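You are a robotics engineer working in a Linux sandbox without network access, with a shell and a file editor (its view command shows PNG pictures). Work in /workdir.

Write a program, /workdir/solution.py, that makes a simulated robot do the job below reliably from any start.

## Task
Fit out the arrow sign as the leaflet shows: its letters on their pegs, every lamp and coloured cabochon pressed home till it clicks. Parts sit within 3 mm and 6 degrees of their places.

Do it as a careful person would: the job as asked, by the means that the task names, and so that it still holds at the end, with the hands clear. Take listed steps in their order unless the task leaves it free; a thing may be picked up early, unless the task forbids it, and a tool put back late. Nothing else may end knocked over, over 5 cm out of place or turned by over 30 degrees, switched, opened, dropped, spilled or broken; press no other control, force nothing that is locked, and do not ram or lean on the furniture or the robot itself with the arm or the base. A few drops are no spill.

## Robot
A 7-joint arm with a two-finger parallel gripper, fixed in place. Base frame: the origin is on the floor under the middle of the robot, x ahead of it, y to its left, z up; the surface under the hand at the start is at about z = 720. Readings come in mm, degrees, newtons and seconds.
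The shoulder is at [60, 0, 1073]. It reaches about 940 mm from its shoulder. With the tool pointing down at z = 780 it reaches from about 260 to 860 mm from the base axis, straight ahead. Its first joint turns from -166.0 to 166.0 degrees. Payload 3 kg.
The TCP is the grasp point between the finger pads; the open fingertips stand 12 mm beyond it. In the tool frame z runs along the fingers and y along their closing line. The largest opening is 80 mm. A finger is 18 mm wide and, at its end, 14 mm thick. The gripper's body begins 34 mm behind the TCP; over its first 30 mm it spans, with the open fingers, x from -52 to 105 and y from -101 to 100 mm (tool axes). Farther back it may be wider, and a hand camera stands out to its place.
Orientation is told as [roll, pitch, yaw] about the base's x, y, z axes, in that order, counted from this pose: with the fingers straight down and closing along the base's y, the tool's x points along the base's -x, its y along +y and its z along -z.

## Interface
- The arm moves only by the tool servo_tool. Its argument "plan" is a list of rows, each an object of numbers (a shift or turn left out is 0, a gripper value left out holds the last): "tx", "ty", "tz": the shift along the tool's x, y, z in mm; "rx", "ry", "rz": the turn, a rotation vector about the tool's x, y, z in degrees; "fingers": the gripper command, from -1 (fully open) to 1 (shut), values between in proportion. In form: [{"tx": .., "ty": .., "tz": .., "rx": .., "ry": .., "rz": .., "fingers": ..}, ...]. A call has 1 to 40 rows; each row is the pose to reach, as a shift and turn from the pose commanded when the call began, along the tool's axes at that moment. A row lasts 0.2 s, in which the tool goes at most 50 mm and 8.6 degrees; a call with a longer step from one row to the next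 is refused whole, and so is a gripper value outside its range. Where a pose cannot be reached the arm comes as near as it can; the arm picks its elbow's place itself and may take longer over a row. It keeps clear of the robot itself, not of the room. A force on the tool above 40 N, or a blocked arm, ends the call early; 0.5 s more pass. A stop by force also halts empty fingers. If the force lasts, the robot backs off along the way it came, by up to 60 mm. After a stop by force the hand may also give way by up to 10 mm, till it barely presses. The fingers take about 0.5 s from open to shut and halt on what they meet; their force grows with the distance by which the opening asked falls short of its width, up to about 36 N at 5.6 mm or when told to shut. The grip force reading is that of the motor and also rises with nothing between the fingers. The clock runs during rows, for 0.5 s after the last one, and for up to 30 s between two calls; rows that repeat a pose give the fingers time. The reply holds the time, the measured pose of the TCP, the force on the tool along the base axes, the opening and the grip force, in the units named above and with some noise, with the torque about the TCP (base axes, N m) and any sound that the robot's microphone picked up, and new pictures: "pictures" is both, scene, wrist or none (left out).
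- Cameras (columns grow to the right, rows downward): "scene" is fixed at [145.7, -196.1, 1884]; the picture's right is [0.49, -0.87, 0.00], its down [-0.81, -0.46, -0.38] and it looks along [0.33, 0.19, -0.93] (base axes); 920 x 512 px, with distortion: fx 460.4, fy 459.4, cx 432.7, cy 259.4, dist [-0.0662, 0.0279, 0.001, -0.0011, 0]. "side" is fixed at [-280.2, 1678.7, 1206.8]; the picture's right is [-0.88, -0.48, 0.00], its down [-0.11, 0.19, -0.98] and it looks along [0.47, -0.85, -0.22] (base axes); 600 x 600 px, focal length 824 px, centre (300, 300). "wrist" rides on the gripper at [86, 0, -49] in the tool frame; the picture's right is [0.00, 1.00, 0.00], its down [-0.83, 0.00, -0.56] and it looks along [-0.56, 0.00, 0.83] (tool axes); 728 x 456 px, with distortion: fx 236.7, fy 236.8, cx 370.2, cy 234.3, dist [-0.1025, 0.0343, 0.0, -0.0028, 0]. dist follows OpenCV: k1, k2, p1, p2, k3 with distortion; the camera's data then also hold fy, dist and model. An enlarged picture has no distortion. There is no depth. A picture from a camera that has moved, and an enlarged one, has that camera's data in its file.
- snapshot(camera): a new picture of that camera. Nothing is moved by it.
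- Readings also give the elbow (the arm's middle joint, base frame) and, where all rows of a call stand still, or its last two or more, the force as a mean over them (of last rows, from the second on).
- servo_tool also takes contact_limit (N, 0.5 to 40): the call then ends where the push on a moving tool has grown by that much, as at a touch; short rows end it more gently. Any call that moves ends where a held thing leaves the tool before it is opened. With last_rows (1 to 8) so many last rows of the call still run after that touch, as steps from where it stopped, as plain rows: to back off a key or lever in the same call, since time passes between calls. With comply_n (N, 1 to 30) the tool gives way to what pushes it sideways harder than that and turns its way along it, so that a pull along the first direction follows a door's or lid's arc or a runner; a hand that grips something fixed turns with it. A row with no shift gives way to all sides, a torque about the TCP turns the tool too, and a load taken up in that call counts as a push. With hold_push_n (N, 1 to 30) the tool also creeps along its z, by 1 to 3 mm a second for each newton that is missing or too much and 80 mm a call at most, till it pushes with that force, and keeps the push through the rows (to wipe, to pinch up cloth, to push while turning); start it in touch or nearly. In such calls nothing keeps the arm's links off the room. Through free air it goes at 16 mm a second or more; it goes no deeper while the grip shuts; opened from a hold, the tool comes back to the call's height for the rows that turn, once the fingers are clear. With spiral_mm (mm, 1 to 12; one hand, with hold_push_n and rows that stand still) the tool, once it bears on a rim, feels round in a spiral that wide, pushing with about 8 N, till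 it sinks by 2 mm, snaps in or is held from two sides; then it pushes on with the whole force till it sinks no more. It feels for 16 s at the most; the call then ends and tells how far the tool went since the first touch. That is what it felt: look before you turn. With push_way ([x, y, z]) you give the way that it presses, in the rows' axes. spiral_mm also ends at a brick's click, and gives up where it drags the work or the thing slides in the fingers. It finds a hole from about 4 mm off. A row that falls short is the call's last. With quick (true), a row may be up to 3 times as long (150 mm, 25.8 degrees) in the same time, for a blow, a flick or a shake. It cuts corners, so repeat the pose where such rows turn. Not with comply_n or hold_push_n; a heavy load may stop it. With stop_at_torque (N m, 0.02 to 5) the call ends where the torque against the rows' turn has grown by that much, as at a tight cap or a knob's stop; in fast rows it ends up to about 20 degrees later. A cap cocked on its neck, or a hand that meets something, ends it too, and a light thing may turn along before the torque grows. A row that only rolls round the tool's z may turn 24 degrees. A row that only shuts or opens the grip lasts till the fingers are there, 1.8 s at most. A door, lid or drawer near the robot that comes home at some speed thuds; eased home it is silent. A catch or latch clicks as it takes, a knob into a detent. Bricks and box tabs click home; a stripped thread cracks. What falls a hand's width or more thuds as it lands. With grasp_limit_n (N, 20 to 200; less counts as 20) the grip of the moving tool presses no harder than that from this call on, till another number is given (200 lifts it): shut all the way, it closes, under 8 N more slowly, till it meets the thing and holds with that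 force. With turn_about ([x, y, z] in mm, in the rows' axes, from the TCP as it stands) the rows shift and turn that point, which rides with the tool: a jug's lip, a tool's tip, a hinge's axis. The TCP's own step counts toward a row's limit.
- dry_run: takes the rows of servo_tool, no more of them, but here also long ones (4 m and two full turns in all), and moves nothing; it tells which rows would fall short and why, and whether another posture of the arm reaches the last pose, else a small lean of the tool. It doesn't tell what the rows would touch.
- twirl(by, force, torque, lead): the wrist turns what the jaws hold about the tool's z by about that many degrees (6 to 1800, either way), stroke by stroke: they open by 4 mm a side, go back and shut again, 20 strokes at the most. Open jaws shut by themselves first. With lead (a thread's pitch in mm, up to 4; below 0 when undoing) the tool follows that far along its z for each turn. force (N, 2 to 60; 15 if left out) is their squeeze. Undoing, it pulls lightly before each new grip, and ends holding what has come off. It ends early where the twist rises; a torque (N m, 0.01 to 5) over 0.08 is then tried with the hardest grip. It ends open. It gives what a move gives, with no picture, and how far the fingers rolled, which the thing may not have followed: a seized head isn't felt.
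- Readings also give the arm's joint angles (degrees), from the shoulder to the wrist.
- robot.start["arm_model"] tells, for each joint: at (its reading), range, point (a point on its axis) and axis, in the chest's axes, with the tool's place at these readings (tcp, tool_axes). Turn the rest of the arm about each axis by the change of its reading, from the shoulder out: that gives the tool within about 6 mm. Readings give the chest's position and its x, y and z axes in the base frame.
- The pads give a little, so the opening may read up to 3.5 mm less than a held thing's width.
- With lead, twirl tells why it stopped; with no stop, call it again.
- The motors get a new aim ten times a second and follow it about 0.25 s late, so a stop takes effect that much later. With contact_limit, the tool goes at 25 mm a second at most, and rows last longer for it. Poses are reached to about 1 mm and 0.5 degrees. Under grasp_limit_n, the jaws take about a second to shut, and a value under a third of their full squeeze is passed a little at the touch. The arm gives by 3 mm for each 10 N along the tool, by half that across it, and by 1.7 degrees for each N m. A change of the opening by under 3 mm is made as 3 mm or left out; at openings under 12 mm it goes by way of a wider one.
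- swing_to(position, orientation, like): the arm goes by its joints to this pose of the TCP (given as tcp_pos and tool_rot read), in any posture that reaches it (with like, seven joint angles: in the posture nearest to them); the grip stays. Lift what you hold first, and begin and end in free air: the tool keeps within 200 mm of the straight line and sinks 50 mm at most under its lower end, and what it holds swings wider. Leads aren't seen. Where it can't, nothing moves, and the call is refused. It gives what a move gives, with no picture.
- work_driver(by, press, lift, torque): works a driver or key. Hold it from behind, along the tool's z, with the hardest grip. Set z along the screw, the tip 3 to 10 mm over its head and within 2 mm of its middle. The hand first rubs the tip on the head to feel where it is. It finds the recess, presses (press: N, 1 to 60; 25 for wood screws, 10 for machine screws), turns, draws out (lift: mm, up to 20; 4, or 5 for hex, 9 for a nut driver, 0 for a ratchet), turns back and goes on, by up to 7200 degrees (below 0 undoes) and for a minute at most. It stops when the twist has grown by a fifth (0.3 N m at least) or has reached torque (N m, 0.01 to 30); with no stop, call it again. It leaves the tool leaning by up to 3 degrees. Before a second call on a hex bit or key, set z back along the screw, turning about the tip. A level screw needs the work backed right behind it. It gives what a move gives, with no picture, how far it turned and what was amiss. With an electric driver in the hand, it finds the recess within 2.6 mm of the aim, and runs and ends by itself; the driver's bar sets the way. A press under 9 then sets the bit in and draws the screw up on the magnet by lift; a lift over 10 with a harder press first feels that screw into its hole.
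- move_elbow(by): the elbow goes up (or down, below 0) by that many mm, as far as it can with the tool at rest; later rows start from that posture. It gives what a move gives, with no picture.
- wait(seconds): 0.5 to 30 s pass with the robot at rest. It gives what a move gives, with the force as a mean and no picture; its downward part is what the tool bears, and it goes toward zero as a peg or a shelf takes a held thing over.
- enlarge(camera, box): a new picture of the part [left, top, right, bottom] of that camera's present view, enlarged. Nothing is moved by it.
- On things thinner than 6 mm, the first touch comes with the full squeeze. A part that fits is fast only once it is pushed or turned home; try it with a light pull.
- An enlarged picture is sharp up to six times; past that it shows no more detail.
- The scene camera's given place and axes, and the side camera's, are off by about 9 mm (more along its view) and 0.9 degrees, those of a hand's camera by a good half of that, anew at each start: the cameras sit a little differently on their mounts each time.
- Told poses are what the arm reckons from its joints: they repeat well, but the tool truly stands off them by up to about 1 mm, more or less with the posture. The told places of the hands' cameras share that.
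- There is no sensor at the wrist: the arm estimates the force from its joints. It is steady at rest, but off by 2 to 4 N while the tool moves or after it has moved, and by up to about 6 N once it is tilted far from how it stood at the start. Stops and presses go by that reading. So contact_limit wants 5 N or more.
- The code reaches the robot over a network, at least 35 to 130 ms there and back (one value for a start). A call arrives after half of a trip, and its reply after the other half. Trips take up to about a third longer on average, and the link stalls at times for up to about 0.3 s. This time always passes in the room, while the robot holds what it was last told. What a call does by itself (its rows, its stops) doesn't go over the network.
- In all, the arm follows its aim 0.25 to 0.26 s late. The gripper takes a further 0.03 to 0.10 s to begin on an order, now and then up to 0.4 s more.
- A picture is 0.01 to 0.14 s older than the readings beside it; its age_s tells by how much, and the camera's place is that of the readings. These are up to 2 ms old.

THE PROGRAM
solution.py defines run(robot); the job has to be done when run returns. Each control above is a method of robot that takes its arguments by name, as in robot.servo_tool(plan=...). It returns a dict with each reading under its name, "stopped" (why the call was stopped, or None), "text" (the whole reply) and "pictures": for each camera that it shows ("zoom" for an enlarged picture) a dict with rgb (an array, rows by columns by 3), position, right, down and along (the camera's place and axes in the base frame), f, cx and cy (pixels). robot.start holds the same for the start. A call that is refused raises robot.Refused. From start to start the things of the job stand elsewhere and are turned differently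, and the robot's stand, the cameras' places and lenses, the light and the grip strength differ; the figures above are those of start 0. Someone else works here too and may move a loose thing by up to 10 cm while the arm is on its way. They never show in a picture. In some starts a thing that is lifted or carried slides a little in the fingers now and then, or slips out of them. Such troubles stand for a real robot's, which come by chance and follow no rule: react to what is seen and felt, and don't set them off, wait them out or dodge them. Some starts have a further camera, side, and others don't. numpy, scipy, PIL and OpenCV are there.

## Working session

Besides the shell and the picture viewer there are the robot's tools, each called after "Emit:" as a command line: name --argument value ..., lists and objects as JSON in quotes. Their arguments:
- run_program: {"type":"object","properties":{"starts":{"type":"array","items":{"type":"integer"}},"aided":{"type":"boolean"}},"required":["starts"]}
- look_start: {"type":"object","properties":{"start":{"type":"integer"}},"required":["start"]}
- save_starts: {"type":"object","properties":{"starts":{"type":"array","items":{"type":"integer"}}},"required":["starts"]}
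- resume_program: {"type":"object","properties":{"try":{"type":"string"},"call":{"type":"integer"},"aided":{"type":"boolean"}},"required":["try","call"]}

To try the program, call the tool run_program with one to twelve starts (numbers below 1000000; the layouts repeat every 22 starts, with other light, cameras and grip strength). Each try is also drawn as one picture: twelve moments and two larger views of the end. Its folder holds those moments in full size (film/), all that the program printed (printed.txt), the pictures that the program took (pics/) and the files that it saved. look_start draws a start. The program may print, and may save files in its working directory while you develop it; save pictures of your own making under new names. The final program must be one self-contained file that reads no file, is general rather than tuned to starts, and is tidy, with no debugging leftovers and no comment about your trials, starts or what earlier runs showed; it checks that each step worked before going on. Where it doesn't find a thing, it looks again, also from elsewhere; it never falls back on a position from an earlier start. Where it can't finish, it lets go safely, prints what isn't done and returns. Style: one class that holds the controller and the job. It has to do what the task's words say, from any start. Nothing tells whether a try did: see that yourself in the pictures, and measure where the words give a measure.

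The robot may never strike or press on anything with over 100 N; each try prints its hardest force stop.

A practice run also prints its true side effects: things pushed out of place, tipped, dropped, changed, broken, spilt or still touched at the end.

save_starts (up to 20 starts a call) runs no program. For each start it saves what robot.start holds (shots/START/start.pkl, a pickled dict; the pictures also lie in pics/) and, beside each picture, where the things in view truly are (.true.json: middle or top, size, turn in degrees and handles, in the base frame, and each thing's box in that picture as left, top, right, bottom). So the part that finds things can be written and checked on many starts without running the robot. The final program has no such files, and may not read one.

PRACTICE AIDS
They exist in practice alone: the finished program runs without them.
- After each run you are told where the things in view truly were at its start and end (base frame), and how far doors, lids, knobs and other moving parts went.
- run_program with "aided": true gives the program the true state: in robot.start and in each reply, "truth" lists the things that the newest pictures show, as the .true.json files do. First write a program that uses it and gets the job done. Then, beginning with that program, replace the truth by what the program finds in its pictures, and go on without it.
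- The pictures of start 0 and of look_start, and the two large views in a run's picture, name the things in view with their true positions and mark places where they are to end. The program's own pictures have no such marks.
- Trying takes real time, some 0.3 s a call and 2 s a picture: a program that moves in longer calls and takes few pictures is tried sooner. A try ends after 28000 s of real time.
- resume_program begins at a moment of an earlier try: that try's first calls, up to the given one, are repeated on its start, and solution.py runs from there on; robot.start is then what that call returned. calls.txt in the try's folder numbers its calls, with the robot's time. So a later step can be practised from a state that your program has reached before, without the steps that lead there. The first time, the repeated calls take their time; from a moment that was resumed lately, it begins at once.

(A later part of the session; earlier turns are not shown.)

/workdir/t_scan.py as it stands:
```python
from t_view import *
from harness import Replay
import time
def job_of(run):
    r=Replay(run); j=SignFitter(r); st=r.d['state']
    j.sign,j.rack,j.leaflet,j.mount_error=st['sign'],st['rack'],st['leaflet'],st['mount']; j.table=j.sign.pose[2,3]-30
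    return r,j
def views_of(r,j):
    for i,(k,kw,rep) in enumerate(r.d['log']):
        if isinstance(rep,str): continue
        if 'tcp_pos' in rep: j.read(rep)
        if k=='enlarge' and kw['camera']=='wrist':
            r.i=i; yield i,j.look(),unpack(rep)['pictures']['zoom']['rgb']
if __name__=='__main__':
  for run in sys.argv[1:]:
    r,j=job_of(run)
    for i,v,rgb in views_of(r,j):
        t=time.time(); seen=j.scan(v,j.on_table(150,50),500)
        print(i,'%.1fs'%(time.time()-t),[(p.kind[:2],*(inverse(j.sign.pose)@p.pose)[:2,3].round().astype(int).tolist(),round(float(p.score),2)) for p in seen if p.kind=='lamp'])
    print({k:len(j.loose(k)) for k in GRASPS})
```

```bash
cd /workdir && ls runs/014_start0 runs/014_start0/pics | head -20; cut -c1-150 runs/014_start0/log.txt | sed -n 5,400p | grep -v "forgotten \[\]" | tail -112
```

```text
runs/014_start0:
calls.txt
film
film.png
log.txt
pics
printed.txt
rec.pkl
solution.py

runs/014_start0/pics:
000_scene.json
000_scene.png
000_side.json
000_side.png
000_wrist.json
000_wrist.png
002_zoom.json
002_zoom.png
004_zoom.json
364 lamp [337.   0.] from [132. 204.] direct cost 3.4 doubt 0.0 [-20, 68]
366   seen [-0. -0.  0.] [ 0.1 -0.   0.3] room 6.0
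369   gripped [-0.  -0.  -0.7] 21.0 19.6 [-0.8  1.7 -0.7]
375   in hand 0.28 0.68 [-1.   0.1 -0.9] [-0.  -0.4 -0. ]
375   sign 0.79 154 [ 0.1 -0.3 -0.1]
379   lowered [ 0.6 -0.1 10.9] False 19.6
382   in hand 0.31 0.66 [-0.9  0.1 -0.9] [-0.  -0.4 -0. ]
382   sign 0.83 151 [ 0.2 -0.  -0. ]
386   lowered [ 0.5 -0.2 10.9] False 19.6
389   in hand 0.24 0.68 [-0.8  0.1 -1.2] [-0.  -0.2 -0. ]
389   sign 0.83 150 [ 0.1 -0.2 -0.1]
393   lowered [ 0.9  0.4 10.9] False 19.6
394 SETBACK the lamp does not go in
399   set down 0.1 19.6
407 lamp [89. 70.] from [-296.  -53.] direct cost 1.5 doubt 0.0 [40, -48]
409   seen [-0.2 -0.4 -0.1] [ 0.6 -0.  -0.7] room 6.0
415   gripped [ 0.3 -0.7  0.4] 21.0 19.6 [-2.   0.1 -1.9]
420   in hand 0.49 0.66 [0.4 0.5 1.2] [-0.3 -0.6  0.2]
420   sign 0.73 116 [-0.2 -0.4  0.2]
424   lowered [-0.8  0.3  9.3] False 19.6
427   in hand 0.48 0.66 [0.6 0.4 0.9] [-0.2 -0.2  0.1]
427   sign 0.72 115 [-0.3 -0.3  0.3]
431   lowered [-0.8  0.1  9.2] False 19.6
434   in hand 0.48 0.66 [0.5 0.3 0.9] [-0.1 -0.2  0.1]
434   sign 0.75 111 [-0.3 -0.3  0.3]
438   lowered [-0.5  0.5  9.3] False 19.6
439 SETBACK the lamp does not go in
444   set down 0.3 19.6
452 lamp [337.   0.] from [581.  -6.] direct cost 0.9 doubt 0.0 [40, -48]
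454   seen [ 0.2 -0.1  0.1] [-0.2 -0.   0.3] room 6.0
460   gripped [ 0.2 -0.5 -0.2] 21.0 19.8 [-1.9 -0.7 -1.5]
465   in hand 0.54 0.67 [-0.1 -0.8 -0.2] [ 0.3 -1.1 -0.2]
470   lowered [-0.2 -0.2  2.1] False 19.6
475   pushed True [-9.  0. 27.] 781.3
480   sits 0.87 0.34 [-0.3 -0.3  0.3] [ 0.2  0.2 -0. ]
480 lamp [89. 70.] from [-66.  53.] DETOUR cost 6.3 doubt 1.1 [20, 20]
483   seen [0.1 0.5 0. ] [ 0.   0.  -0.1] room 4.3
486   gripped [-0.8 -0.1 -0.6] 26.1 23.6 [-1.3 -0.7 -0.9]
491   set down 0.4 23.6
496 lamp [89. 70.] from [-293.  -54.] direct cost 1.7 doubt 0.0 [35, -53]
498   seen [-0.2 -0.4 -0.1] [-0.4 -0.   0.5] room 6.0
504   gripped [ 0.1 -0.1  0. ] 21.0 19.6 [-1.9 -0.9 -2.7]
509   in hand 0.58 0.66 [-0.6 -0.1 -0.7] [ 0.  -3.6 -0. ]
514   in hand 0.7 0.66 [-0.6 -0.   0.4] [ 0. -2. -0.]
519   lowered [-0.8  0.1  2.3] False 19.6
524   pushed True [-10.  -2.  25.] 780.8
529   sits 0.95 0.16 [ 0.1 -0.8  0.3] [ 0.  -0.   0.1]
531   sits 0.97 0.25 [-0.  -0.2  0.3] [ 0.1 -0.   0. ]
533   sits 1.0 0.26 [ 0.  -0.2  0.2] [0. 0. 0.]
533 red [-0. 70.] from [254. 191.] direct cost 0.1 doubt 0.0 [0, 0]
535   not seen 0.92 1.0
535   seen [ 0. -0.  0.] [-0.  0.  0.] room 12.5
541   gripped [-0.7  0.1  0.5] 43.5 41.2 [-0.4  1.4 -0.8]
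546   in hand 0.6 0.74 [-1.1 -0.1  0.3] [ 0.2 -0.   0. ]
546   sign 0.99 103 [0.1 0.  0.2]
551   lowered [ 0.4 -0.7  9.6] False 41.2
554   in hand 0.61 0.75 [ 0.  -0.  -0.1] [0.2 0.7 0. ]
554   sign 0.98 104 [ 0.1 -0.   0.2]
559   lowered [ 0.6  0.2 -0.4] False 41.2
563   pushed True [-4. -1. 20.] 776.1
569   sits 0.92 1.0 [-0.1  0.1 -1.7] [0.7 0.1 0.1]
569 red [178. -70.] from [ 657. -135.] direct cost 0.6 doubt 0.0 [10, 10]
571   seen [ 0.  -0.2  0. ] [-0.4 -0.   2.4] room 17.1
574   gripped [-0.2  0.1  0.3] 43.5 42.4 [-1.1 -0.9 -2.9]
579   in hand 0.64 0.76 [-1.5 -0.1 -0.2] [-0.   0.3 -0. ]
579   sign 0.86 132 [ 0.  -0.2  0. ]
584   lowered [ 0.4  0.4 -0.3] False 42.4
587   pushed True [-3. -1. 18.] 776.1
592   sits 0.93 0.79 [ 0.1  0.2 -1.7] [ 0.5  0.2 -0.1]
592 red [337.   0.] from [ 318. -131.] direct cost 1.1 doubt 0.0 [20, 20]
594   seen [0.2 0.3 0.1] [-1.9 -0.   5.3] room 6.6
597   gripped [-0.3  0.5  0.3] 43.5 41.6 [-0.9 -0.1 -1.9]
602   in hand 0.57 0.75 [-0.8  0.4  0.1] [-0.1  0.3 -0. ]
602   sign 0.92 105 [0.2 0.1 0. ]
607   lowered [ 0.  -0.3 -0. ] False 41.6
610   pushed True [-4.  0. 14.] 776.6
616   sits 0.94 1.0 [-0.   0.4 -2.1] [0.7 0.3 0.3]
616 yellow [89. 70.] from [642. 217.] direct cost 0.1 doubt 0.0 [0, 0]
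618   not seen 0.95 1.0
618   seen [0. 0. 0.] [-0. -0.  0.] room 18.5
624   gripped [-0.6 -0.8 -0.8] 43.5 41.2 [-1.5  0.4 -1.7]
629   in hand 0.63 0.74 [ 0.3  0.9 -0.7] [-0.2 -0.4  0. ]
629   sign 0.98 115 [ 0.1 -0.1  0.1]
634   lowered [-0.2  0.3 10. ] False 41.2
637   in hand 0.64 0.73 [0.2 0.3 0.2] [-0.1 -0.1  0. ]
637   sign 0.98 113 [ 0.3 -0.1  0.1]
642   lowered [-0.3 -0.5  0.1] False 41.2
646   pushed True [-6. -0. 19.] 777.4
652   sits 0.92 1.0 [ 0.4  0.1 -1.8] [ 0.1 -0.3  0. ]
652 yellow [263.   0.] from [468.  45.] direct cost 0.2 doubt 0.0 [5, 5]
654   seen [-1.1 -0.3 -0.1] [ 0.1 -0.  -1.3] room 17.8
660   gripped [ 0.3  0.1 -0.5] 43.5 42.2 [-0.4  0.3 -2.3]
662 SETBACK the yellow left the fingers
666 yellow [ 89. -70.] from [400. -77.] direct cost 0.5 doubt 0.0 [5, 5]
668   not seen 0.98 1.0
668   seen [ 0.  0. -0.] [-0. -0.  0.] room 17.8
674   gripped [ 1.2  0.2 -0.2] 43.5 42.4 [-1.1 -0.2 -4.2]
681   in hand 0.59 0.75 [ 0.9 -0.5  0.4] [0.1 0.2 0. ]
681   sign 0.99 102 [-0.4  0.3 -0. ]
686   lowered [-0.4  0.1  9.5] False 42.4
689   in hand 0.61 0.75 [-0.3 -0.2 -0. ] [ 0.1 -0.3  0. ]
689   sign 0.96 98 [-0.1  0.   0.1]
694   lowered [-0.   0.4 -0.6] False 42.4
696   pushed True [-3.  1. 15.] 777.1
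701   sits 0.92 0.87 [ 0.   0.1 -1.5] [ 0.5  0.2 -0.4]
715 SETBACK no yellow is within reach
732 SETBACK no yellow is within reach
749 SETBACK no yellow is within reach
766 SETBACK no yellow is within reach
783 SETBACK no yellow is within reach
800 SETBACK no yellow is within reach
817 SETBACK no yellow is within reach
```

```bash
cd /workdir && grep -n "SETBACK" runs/014_start3/log.txt | cut -c1-400; cat runs/014_start3/printed.txt | cut -c1-400 | tail; cat runs/018_start3/printed.txt runs/019_start3/printed.txt | cut -c1-300
```

```text
87:276 SETBACK the lamp does not go in
138:432 SETBACK swing_to was refused: it found no way there; nothing moved
143:450 SETBACK swing_to was refused: it found no way there; nothing moved
    self.swing(stop)
    ~~~~~~~~~~^^^^^^
  File "/workdir/fitter.py", line 735, in swing
    self.call("swing_to", position=path[-1].tolist(), orientation=angles.tolist(), like=goal.tolist())
    ~~~~~~~~~^^^^^^^^^^^^^^^^^^^^^^^^^^^^^^^^^^^^^^^^^^^^^^^^^^^^^^^^^^^^^^^^^^^^^^^^^^^^^^^^^^^^^^^^^
  File "/workdir/fitter.py", line 650, in call
    raise Setback(f"{control} was refused: {refusal}") from refusal
fitter.Setback: swing_to was refused: it found no way there; nothing moved

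filled 10 real 841
ok  [0, 0, 0, 120, 0, 60, 0] -> [3, 0, -3, 120, 0, 60, 0]
ok  [2, -2, -4, 134, -34, 26, 8] -> [1, -2, -4, 134, -34, 27, 7]
ok  [3, -3, -9, 149, -69, -7, 16] -> [-2, -3, -4, 149, -67, -7, 14]
ok  [-3, -3, -14, 149, -89, -12, 26] -> [-6, -3, -11, 150, -85, -13, 22]
ok  [-10, -2, -19, 150, -110, -18, 36] -> [-12, -3, -16, 150, -107, -18, 34]
ok  [-16, -2, -24, 150, -130, -23, 47] -> [-20, -2, -20, 150, -129, -23, 46]
ok  [-22, -2, -29, 150, -150, -28, 57] -> [-27, -2, -24, 150, -149, -28, 56]
ok  [3, -3, -9, 149, -69, -7, 16] -> [3, -3, -9, 149, -68, -7, 16]
ok  [-22, -2, -29, 150, -150, -28, 57] -> [-27, -2, -25, 150, -149, -28, 56]
ok  [-22, -2, -29, 130, -150, -28, 57] -> [-27, -2, -24, 130, -150, -28, 57]
ok  [-22, -2, -29, 130, -75, -28, 57] -> [-25, -2, -26, 130, -76, -28, 58]
ok  [-22, -2, -29, 130, 0, -28, 57] -> [-27, -2, -24, 130, -1, -28, 58]
ok  [-22, -2, -29, 130, 0, 32, 57] -> [-26, -2, -25, 130, 0, 32, 57]
ok  [0, 0, 0, 120, 0, 60, 0] -> [0, 0, 0, 120, 0, 60, 0]
ok  [-22, -2, -29, 150, -150, -28, 57] -> [-29, -2, -22, 150, -149, -28, 55]
ok  [0, 0, 0, 120, 0, 60, 0] -> [-2, 0, 2, 120, 0, 60, 0]
ok  [0, 0, 0, 120, 0, 60, 0] -> [1, 0, -1, 120, 0, 60, 0]
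ok  [-20, -4, -20, 154, -78, 12, 15] -> [-20, -4, -20, 154, -78, 12, 15]
ok  [-30, 13, -23, 152, -139, -23, 43] -> [-29, 13, -24, 152, -139, -24, 43]
ok  [3, 7, -9, 149, -69, -7, 16] -> [3, 7, -10, 149, -68, -7, 16]
ok  [-30, 13, -23, 152, -139, -23, 43] -> [-30, 13, -23, 152, -139, -23, 43]
ok  [-13, 10, -16, 150, -104, -15, 29] -> [-15, 10, -14, 150, -106, -15, 32]
ok  [-30, 13, -23, 152, -139, -23, 43] -> [-31, 13, -23, 152, -138, -23, 42]
ok  [-22, 8, -29, 150, -150, -28, 57] -> [-22, 8, -28, 150, -150, -28, 56]
ok  [-2, 14, -13, 129, -77, -1, 31] -> [-3, 14, -12, 129, -77, 0, 31]
ok  [-22, 8, -29, 150, -150, -28, 57] -> [-19, 8, -31, 150, -149, -28, 56]
ok  [-12, 11, -21, 140, -113, -14, 44] -> [-9, 11, -24, 139, -115, -15, 46]
ok  [-2, 14, -13, 129, -77, -1, 31] -> [-1, 14, -14, 129, -75, -1, 30]
ok  [0, 0, 0, 120, 0, 60, 0] -> [0, 0, 0, 120, 0, 60, 0]
ok  [-44, -43, 20, 166, 27, 20, -50] -> [-43, -43, 19, 167, 27, 20, -50]
ok  [-67, 2, 53, 167, -26, 58, -100] -> [-59, 1, 46, 167, -25, 57, -100]
ok  [-67, 13, 56, 167, -38, 67, -112] -> [-64, 12, 53, 167, -37, 66, -113]
NO  [-64, 12, 53, 167, -37, 66, -113] to [-74, 24, 66, 167, -51, 76, -125] [181. -72. 814.] it found no way there; nothing moved
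NO  [-64, 12, 53, 167, -37, 66, -113] to [-82, 35, 76, 167, -64, 86, -138] [209. -69. 816.] it found no way there; nothing moved
NO  [-64, 12, 53, 167, -37, 66, -113] to [-90, 46, 86, 167, -77, 95, -150] [264. -68. 831.] it found no way there; nothing moved
```

```bash
cd /workdir && grep -n "in hand" runs/014_start0/log.txt runs/014_start3/log.txt | cut -d: -f1,3- | cut -c6-100 | head -60; grep -E "^[0-9]+ (lamp|L|O|T)" runs/014_start3/log.txt | cut -c1-100; cat t_prof.py
```

```text
014_start0/log.txt:77   in hand 0.62 0.79 [-0.8  0.1 -1.5] [-0.1 -0.4  0. ]
014_start0/log.txt:95   in hand 0.91 0.85 [ 0.3 -0.2  0.1] [ 0.1 -0.  -0.1]
014_start0/log.txt:117   in hand 0.76 0.63 [-1.1  0.1 -0.4] [ 0.   4.1 -0. ]
014_start0/log.txt:122   in hand 0.82 0.61 [-0.7 -0.1 -0.6] [-0.  -0.1  0.1]
014_start0/log.txt:143   in hand 0.75 0.82 [-0.   0.1 -0.2] [ 0.2 -0.4 -0.1]
014_start0/log.txt:164   in hand 0.75 0.66 [ 0.5  0.3 -0.1] [-0.1 -1.1  0.1]
014_start0/log.txt:192   in hand 0.65 0.67 [ 0.3 -0.2 -0.8] [ 0.1 -2.1 -0. ]
014_start0/log.txt:200   in hand 0.63 0.67 [-0.1 -0.1  0.1] [ 0.  -0.7 -0. ]
014_start0/log.txt:208   in hand 0.65 0.67 [-0.2  0.1  0.3] [-0.  -0.6  0. ]
014_start0/log.txt:237   in hand 0.39 0.66 [0.2 0.2 0.4] [-0. -0.  0.]
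014_start0/log.txt:265   in hand 0.56 0.67 [-0.4 -0.2 -0.3] [ 0.1 -0.1 -0.1]
014_start0/log.txt:290   in hand 0.12 0.65 [ 0.4 -0.  -1.1] [ 0.   0.4 -0. ]
014_start0/log.txt:318   in hand 0.84 0.67 [ 1.2 -0.  -0.6] [ 0.  -0.4 -0. ]
014_start0/log.txt:346   in hand 0.33 0.66 [-0.1  0.3 -1.1] [-0.   0.2  0. ]
014_start0/log.txt:375   in hand 0.28 0.68 [-1.   0.1 -0.9] [-0.  -0.4 -0. ]
014_start0/log.txt:382   in hand 0.31 0.66 [-0.9  0.1 -0.9] [-0.  -0.4 -0. ]
014_start0/log.txt:389   in hand 0.24 0.68 [-0.8  0.1 -1.2] [-0.  -0.2 -0. ]
014_start0/log.txt:420   in hand 0.49 0.66 [0.4 0.5 1.2] [-0.3 -0.6  0.2]
014_start0/log.txt:427   in hand 0.48 0.66 [0.6 0.4 0.9] [-0.2 -0.2  0.1]
014_start0/log.txt:434   in hand 0.48 0.66 [0.5 0.3 0.9] [-0.1 -0.2  0.1]
014_start0/log.txt:465   in hand 0.54 0.67 [-0.1 -0.8 -0.2] [ 0.3 -1.1 -0.2]
014_start0/log.txt:509   in hand 0.58 0.66 [-0.6 -0.1 -0.7] [ 0.  -3.6 -0. ]
014_start0/log.txt:514   in hand 0.7 0.66 [-0.6 -0.   0.4] [ 0. -2. -0.]
014_start0/log.txt:546   in hand 0.6 0.74 [-1.1 -0.1  0.3] [ 0.2 -0.   0. ]
014_start0/log.txt:554   in hand 0.61 0.75 [ 0.  -0.  -0.1] [0.2 0.7 0. ]
014_start0/log.txt:579   in hand 0.64 0.76 [-1.5 -0.1 -0.2] [-0.   0.3 -0. ]
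014_start0/log.txt:602   in hand 0.57 0.75 [-0.8  0.4  0.1] [-0.1  0.3 -0. ]
014_start0/log.txt:629   in hand 0.63 0.74 [ 0.3  0.9 -0.7] [-0.2 -0.4  0. ]
014_start0/log.txt:637   in hand 0.64 0.73 [0.2 0.3 0.2] [-0.1 -0.1  0. ]
014_start0/log.txt:681   in hand 0.59 0.75 [ 0.9 -0.5  0.4] [0.1 0.2 0. ]
014_start0/log.txt:689   in hand 0.61 0.75 [-0.3 -0.2 -0. ] [ 0.1 -0.3  0. ]
014_start3/log.txt:70   in hand 0.96 0.78 [ 0.5 -0.4 -0.3] [ 0.3 -0.5 -0.2]
014_start3/log.txt:91   in hand 0.91 0.85 [-0.4 -0.4 -1.3] [ 0.3 -0.3 -0. ]
014_start3/log.txt:98   in hand 0.91 0.84 [ 0.1 -0.2  0.4] [ 0.1 -0.  -0. ]
014_start3/log.txt:123   in hand 0.71 0.81 [2.6 0.1 3.8] [-0.1  1.4  0.1]
014_start3/log.txt:128   in hand 0.79 0.82 [-0.2 -0.   0.4] [ 0.  -0.5  0. ]
014_start3/log.txt:136   in hand 0.79 0.82 [-0.4 -0.   0.2] [ 0.  -0.2  0.1]
014_start3/log.txt:157   in hand 0.89 0.85 [-0.3 -0.2 -1.2] [0.2 0.1 0.1]
014_start3/log.txt:164   in hand 0.88 0.85 [-0.1 -0.2  0.3] [0.1 0.1 0.1]
014_start3/log.txt:187   in hand 0.52 0.66 [-1.1  0.4 -0.2] [-0.1  0.6  0. ]
014_start3/log.txt:218   in hand 0.32 0.66 [-1.3  0.2 -0.6] [-0.1 -0.6  0. ]
014_start3/log.txt:246   in hand 0.51 0.66 [-1.   0.7 -0.1] [-0.3 -3.1  0.2]
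014_start3/log.txt:251   in hand 0.51 0.66 [0.2 0.3 0.6] [-0.1 -0.2  0.1]
014_start3/log.txt:258   in hand 0.69 0.65 [-0.4  0.1 -0.6] [-0.  -3.9  0. ]
014_start3/log.txt:263   in hand 0.66 0.66 [ 0.  -0.  -0.1] [ 0.  -1.1 -0. ]
014_start3/log.txt:271   in hand 0.5 0.66 [-0.9  0.1 -0.2] [-0.1  0.1  0. ]
014_start3/log.txt:302   in hand 0.52 0.66 [-0.7  0.5 -0.7] [-0.2  0.5  0.2]
014_start3/log.txt:329   in hand 0.35 0.66 [-0.6 -0.  -1.2] [0.  0.1 0. ]
014_start3/log.txt:363   in hand 0.25 0.68 [-0.1  0.3 -0. ] [-0. -0.  0.]
014_start3/log.txt:414   in hand 0.33 0.67 [ 0.9 -0.  -3.3] [ 0.   0.9 -0. ]
58 L [-10.   0.] from [-207.  299.] direct cost 0.1 doubt 0.0 [0, 0]
78 O [56.  0.] from [-262.   47.] direct cost 0.2 doubt 0.0 [-5, -5]
106 T [122.   0.] from [-77. 298.] direct cost 1.0 doubt 0.8 [5, 5]
144 O [188.   0.] from [-271.  -46.] direct cost 0.1 doubt 0.0 [0, 0]
172 lamp [ 0. 70.] from [-178.  201.] direct cost 0.9 doubt 0.0 [40, -48]
203 lamp [89. 70.] from [-93. 186.] direct cost 0.9 doubt 0.0 [40, -48]
233 lamp [178.  70.] from [-241. -186.] direct cost 1.5 doubt 0.0 [35, -53]
289 lamp [263.  -0.] from [-297.  -25.] direct cost 0.9 doubt 0.0 [40, -48]
317 lamp [  0. -70.] from [-236.  166.] direct cost 1.3 doubt 0.0 [-25, 63]
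346 lamp [ 89. -70.] from [-351. -132.] direct cost 5.0 doubt 0.0 [-25, 63]
381 lamp [178. -70.] from [-15. 148.] DETOUR cost 4.8 doubt 0.0 [10, 10]
399 lamp [178. -70.] from [-220.  223.] direct cost 1.7 doubt 0.0 [-30, 58]
429 lamp [337.   0.] from [ -37. -203.] direct cost 5.9 doubt 0.0 [-25, 63]
438 lamp [178.  70.] from [ 172. -179.] DETOUR cost 6.3 doubt 0.2 [-10, -10]
from t_hand import *
from scipy.optimize import least_squares
r,j=job_of('runs/014_start0'); j.lay_out_seats()
S=j.sign.pose
def tab(u,v,z=-30): return S@pose((u,v,z))
obs=[]
for i,k,T in [(535,'red',tab(254,191)),(571,'red',tab(657,-135)),(594,'red',tab(318,-131)),(618,'yellow',tab(642,217)),(654,'yellow',tab(468,45)),(668,'yellow',tab(400,-77)),
   (569,'red',tab(0,70,.3)),(592,'red',tab(178,-70,.3)),(616,'red',tab(337,0,.3)),(652,'yellow',tab(89,70,.3)),(701,'yellow',tab(89,-70,.3))]:
    v,rgb=state_at(r,j,i); f=fit(v,k,T,RESTING,(4,2.5,2)); m=trace(v,k,f.pose,2)[0]; obs.append((v,f.pose,m[:,5:],0.4)); print(i,round(f.agrees,2),len(m),end='; ')
for i,k in [(546,'red'),(579,'red'),(602,'red'),(629,'yellow'),(681,'yellow')]:
    v,rgb=state_at(r,j,i); T,_=nominal(j,k); f=fit(v,k,T,(1,1,1,.1,.1,.1),(4,2.5,2)); m=trace(v,k,f.pose,2)[0]; obs.append((v,f.pose,m[:,5:],0.7)); print(i,round(f.agrees,2),len(m),end='; ')
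def prof(p): return [(p[0],0),(p[1],14),(p[2],28),(p[3],34),(p[4],39.5),(p[5],43.5),(p[6],46.5),(3,p[7])]
def dist(v,T,pts,px):
    h=cv2.convexHull(project(v,carried(T,pts))[0].astype(np.float32))[:,0].astype(float)
    e=np.roll(h,-1,0)-h; n=e[:,::-1]*(1,-1)/np.linalg.norm(e,axis=1)[:,None]
    if ((h.mean(0)-h)*n).sum(1).mean()>0: n=-n
    return ((px[:,None]-h)*n).sum(-1).max(1)*apart(v.eye,T)/v.f
def res(x):
    pts=lathe(prof(x[:8])); out=[]
    for k,(v,T,px,sz) in enumerate(obs):
        d=x[8+3*k:11+3*k]; out+=[dist(v,pose(d)@T,pts,px),d/(1.5,1.5,sz)*0.6]
    return np.concatenate(out)
x0=np.r_[21,21.9,21.9,21,19.2,15,9,48,np.zeros(3*len(obs))]
s=least_squares(res,x0,loss='soft_l1',f_scale=0.2,x_scale=1,diff_step=None,jac=lambda x:np.column_stack([(res(x+e)-res(x-e))/0.1 for e in np.eye(len(x))*0.05]),max_nfev=15)
print(); print(np.round(prof(s.x),2).tolist(),np.median(abs(s.fun))); print(s.x[8:].reshape(-1,3).round(1).tolist())
```

```bash
cd /workdir && grep -v "forgotten \[\]" runs/014_start3/log.txt | awk '$1>=78 && $1<=172' | cut -c1-120;  grep -v "forgotten \[\]" runs/014_start3/log.txt | awk '$1>=399 && $1<=429' | cut -c1-120; python3 t_hand.py runs/014_start3 187:lamp 218:lamp 246:lamp 329:lamp 363:lamp 414:lamp
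```

```text
78   sits 1.0 1.0 [-0.2  0.6  0. ] [-0.3  0.2  0.3]
78 O [56.  0.] from [-262.   47.] direct cost 0.2 doubt 0.0 [-5, -5]
80   seen [-0.2  0.2  0. ] [-0.   0.  -0.1] room 6.0
86   gripped [ 0.6 -0.4 -0.2] 49.5 49.0 [ 0.4 -1.   2.3]
91   in hand 0.91 0.85 [-0.4 -0.4 -1.3] [ 0.3 -0.3 -0. ]
91   sign 0.82 215 [ 0.1 -0.1  0.2]
95   lowered [ 0.1 -0.1  9.3] False 49.0
98   in hand 0.91 0.84 [ 0.1 -0.2  0.4] [ 0.1 -0.  -0. ]
98   sign 0.83 221 [ 0.2 -0.3  0. ]
102   lowered [-0.   0.2  0.3] False 49.0
106   sits 0.92 1.0 [0.3 0.1 0.7] [-0.2 -0.5  0.3]
106 T [122.   0.] from [-77. 298.] direct cost 1.0 doubt 0.8 [5, 5]
110   seen [-0.1 -0.  -0. ] [ 0.   0.  -0.1] room 6.0
116   gripped [ 1.   0.5 -0.4] 65.5 65.5 [-0.2 -1.   1.3]
123   in hand 0.71 0.81 [2.6 0.1 3.8] [-0.1  1.4  0.1]
123   sign 0.86 237 [-0.5  0.3  0.1]
128   in hand 0.79 0.82 [-0.2 -0.   0.4] [ 0.  -0.5  0. ]
128   sign 0.85 263 [-0.2 -0.   0.2]
133   lowered [ 0.7 -0.8  9.9] False 65.1
136   in hand 0.79 0.82 [-0.4 -0.   0.2] [ 0.  -0.2  0.1]
136   sign 0.84 244 [-0.1 -0.2  0. ]
140   lowered [-0.2 -0.5  0.9] False 65.1
144   sits 1.0 1.0 [-0.5 -0.3 -0.2] [ 0.1 -0.7 -0.1]
144 O [188.   0.] from [-271.  -46.] direct cost 0.1 doubt 0.0 [0, 0]
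146   seen [ 0.1  0.2 -0. ] [ 0.  -0.   0.1] room 6.0
152   gripped [-0.5  0.3  0.5] 49.5 49.0 [ 0.  -1.7  1.1]
157   in hand 0.89 0.85 [-0.3 -0.2 -1.2] [0.2 0.1 0.1]
157   sign 0.92 288 [ 0.1 -0.1  0.3]
161   lowered [-0.1  0.7  9.2] False 49.0
164   in hand 0.88 0.85 [-0.1 -0.2  0.3] [0.1 0.1 0.1]
164   sign 0.93 283 [ 0.1 -0.1  0.1]
168   lowered [-0.4  0.3  0.3] False 49.0
172   sits 0.9 1.0 [ 0.4 -0.   0.7] [-0.3 -0.5 -0.2]
172 lamp [ 0. 70.] from [-178.  201.] direct cost 0.9 doubt 0.0 [40, -48]
399 lamp [178. -70.] from [-220.  223.] direct cost 1.7 doubt 0.0 [-30, 58]
401   not seen 0.74 1.0
401   seen [ 0.  0. -0.] [-0.  0. -0.] room 6.0
407   gripped [ 0.1  0.8 -0.2] 21.0 19.2 [-0.4  0.5  0.7]
414   in hand 0.33 0.67 [ 0.9 -0.  -3.3] [ 0.   0.9 -0. ]
414   sign 0.91 182 [-0.  -0.2 -0. ]
418   lowered [0.2 1.3 1. ] False 19.6
422   pushed True [ 1.  7. 25.] 780.5
427   sits 0.0 0.0 [0. 0. 0.] [-0. -0. -0.]
429   sits 1.0 0.26 [ 0.2 -0.1  0.1] [0. 0. 0.]
429 lamp [337.   0.] from [ -37. -203.] direct cost 5.9 doubt 0.0 [-25, 63]
```

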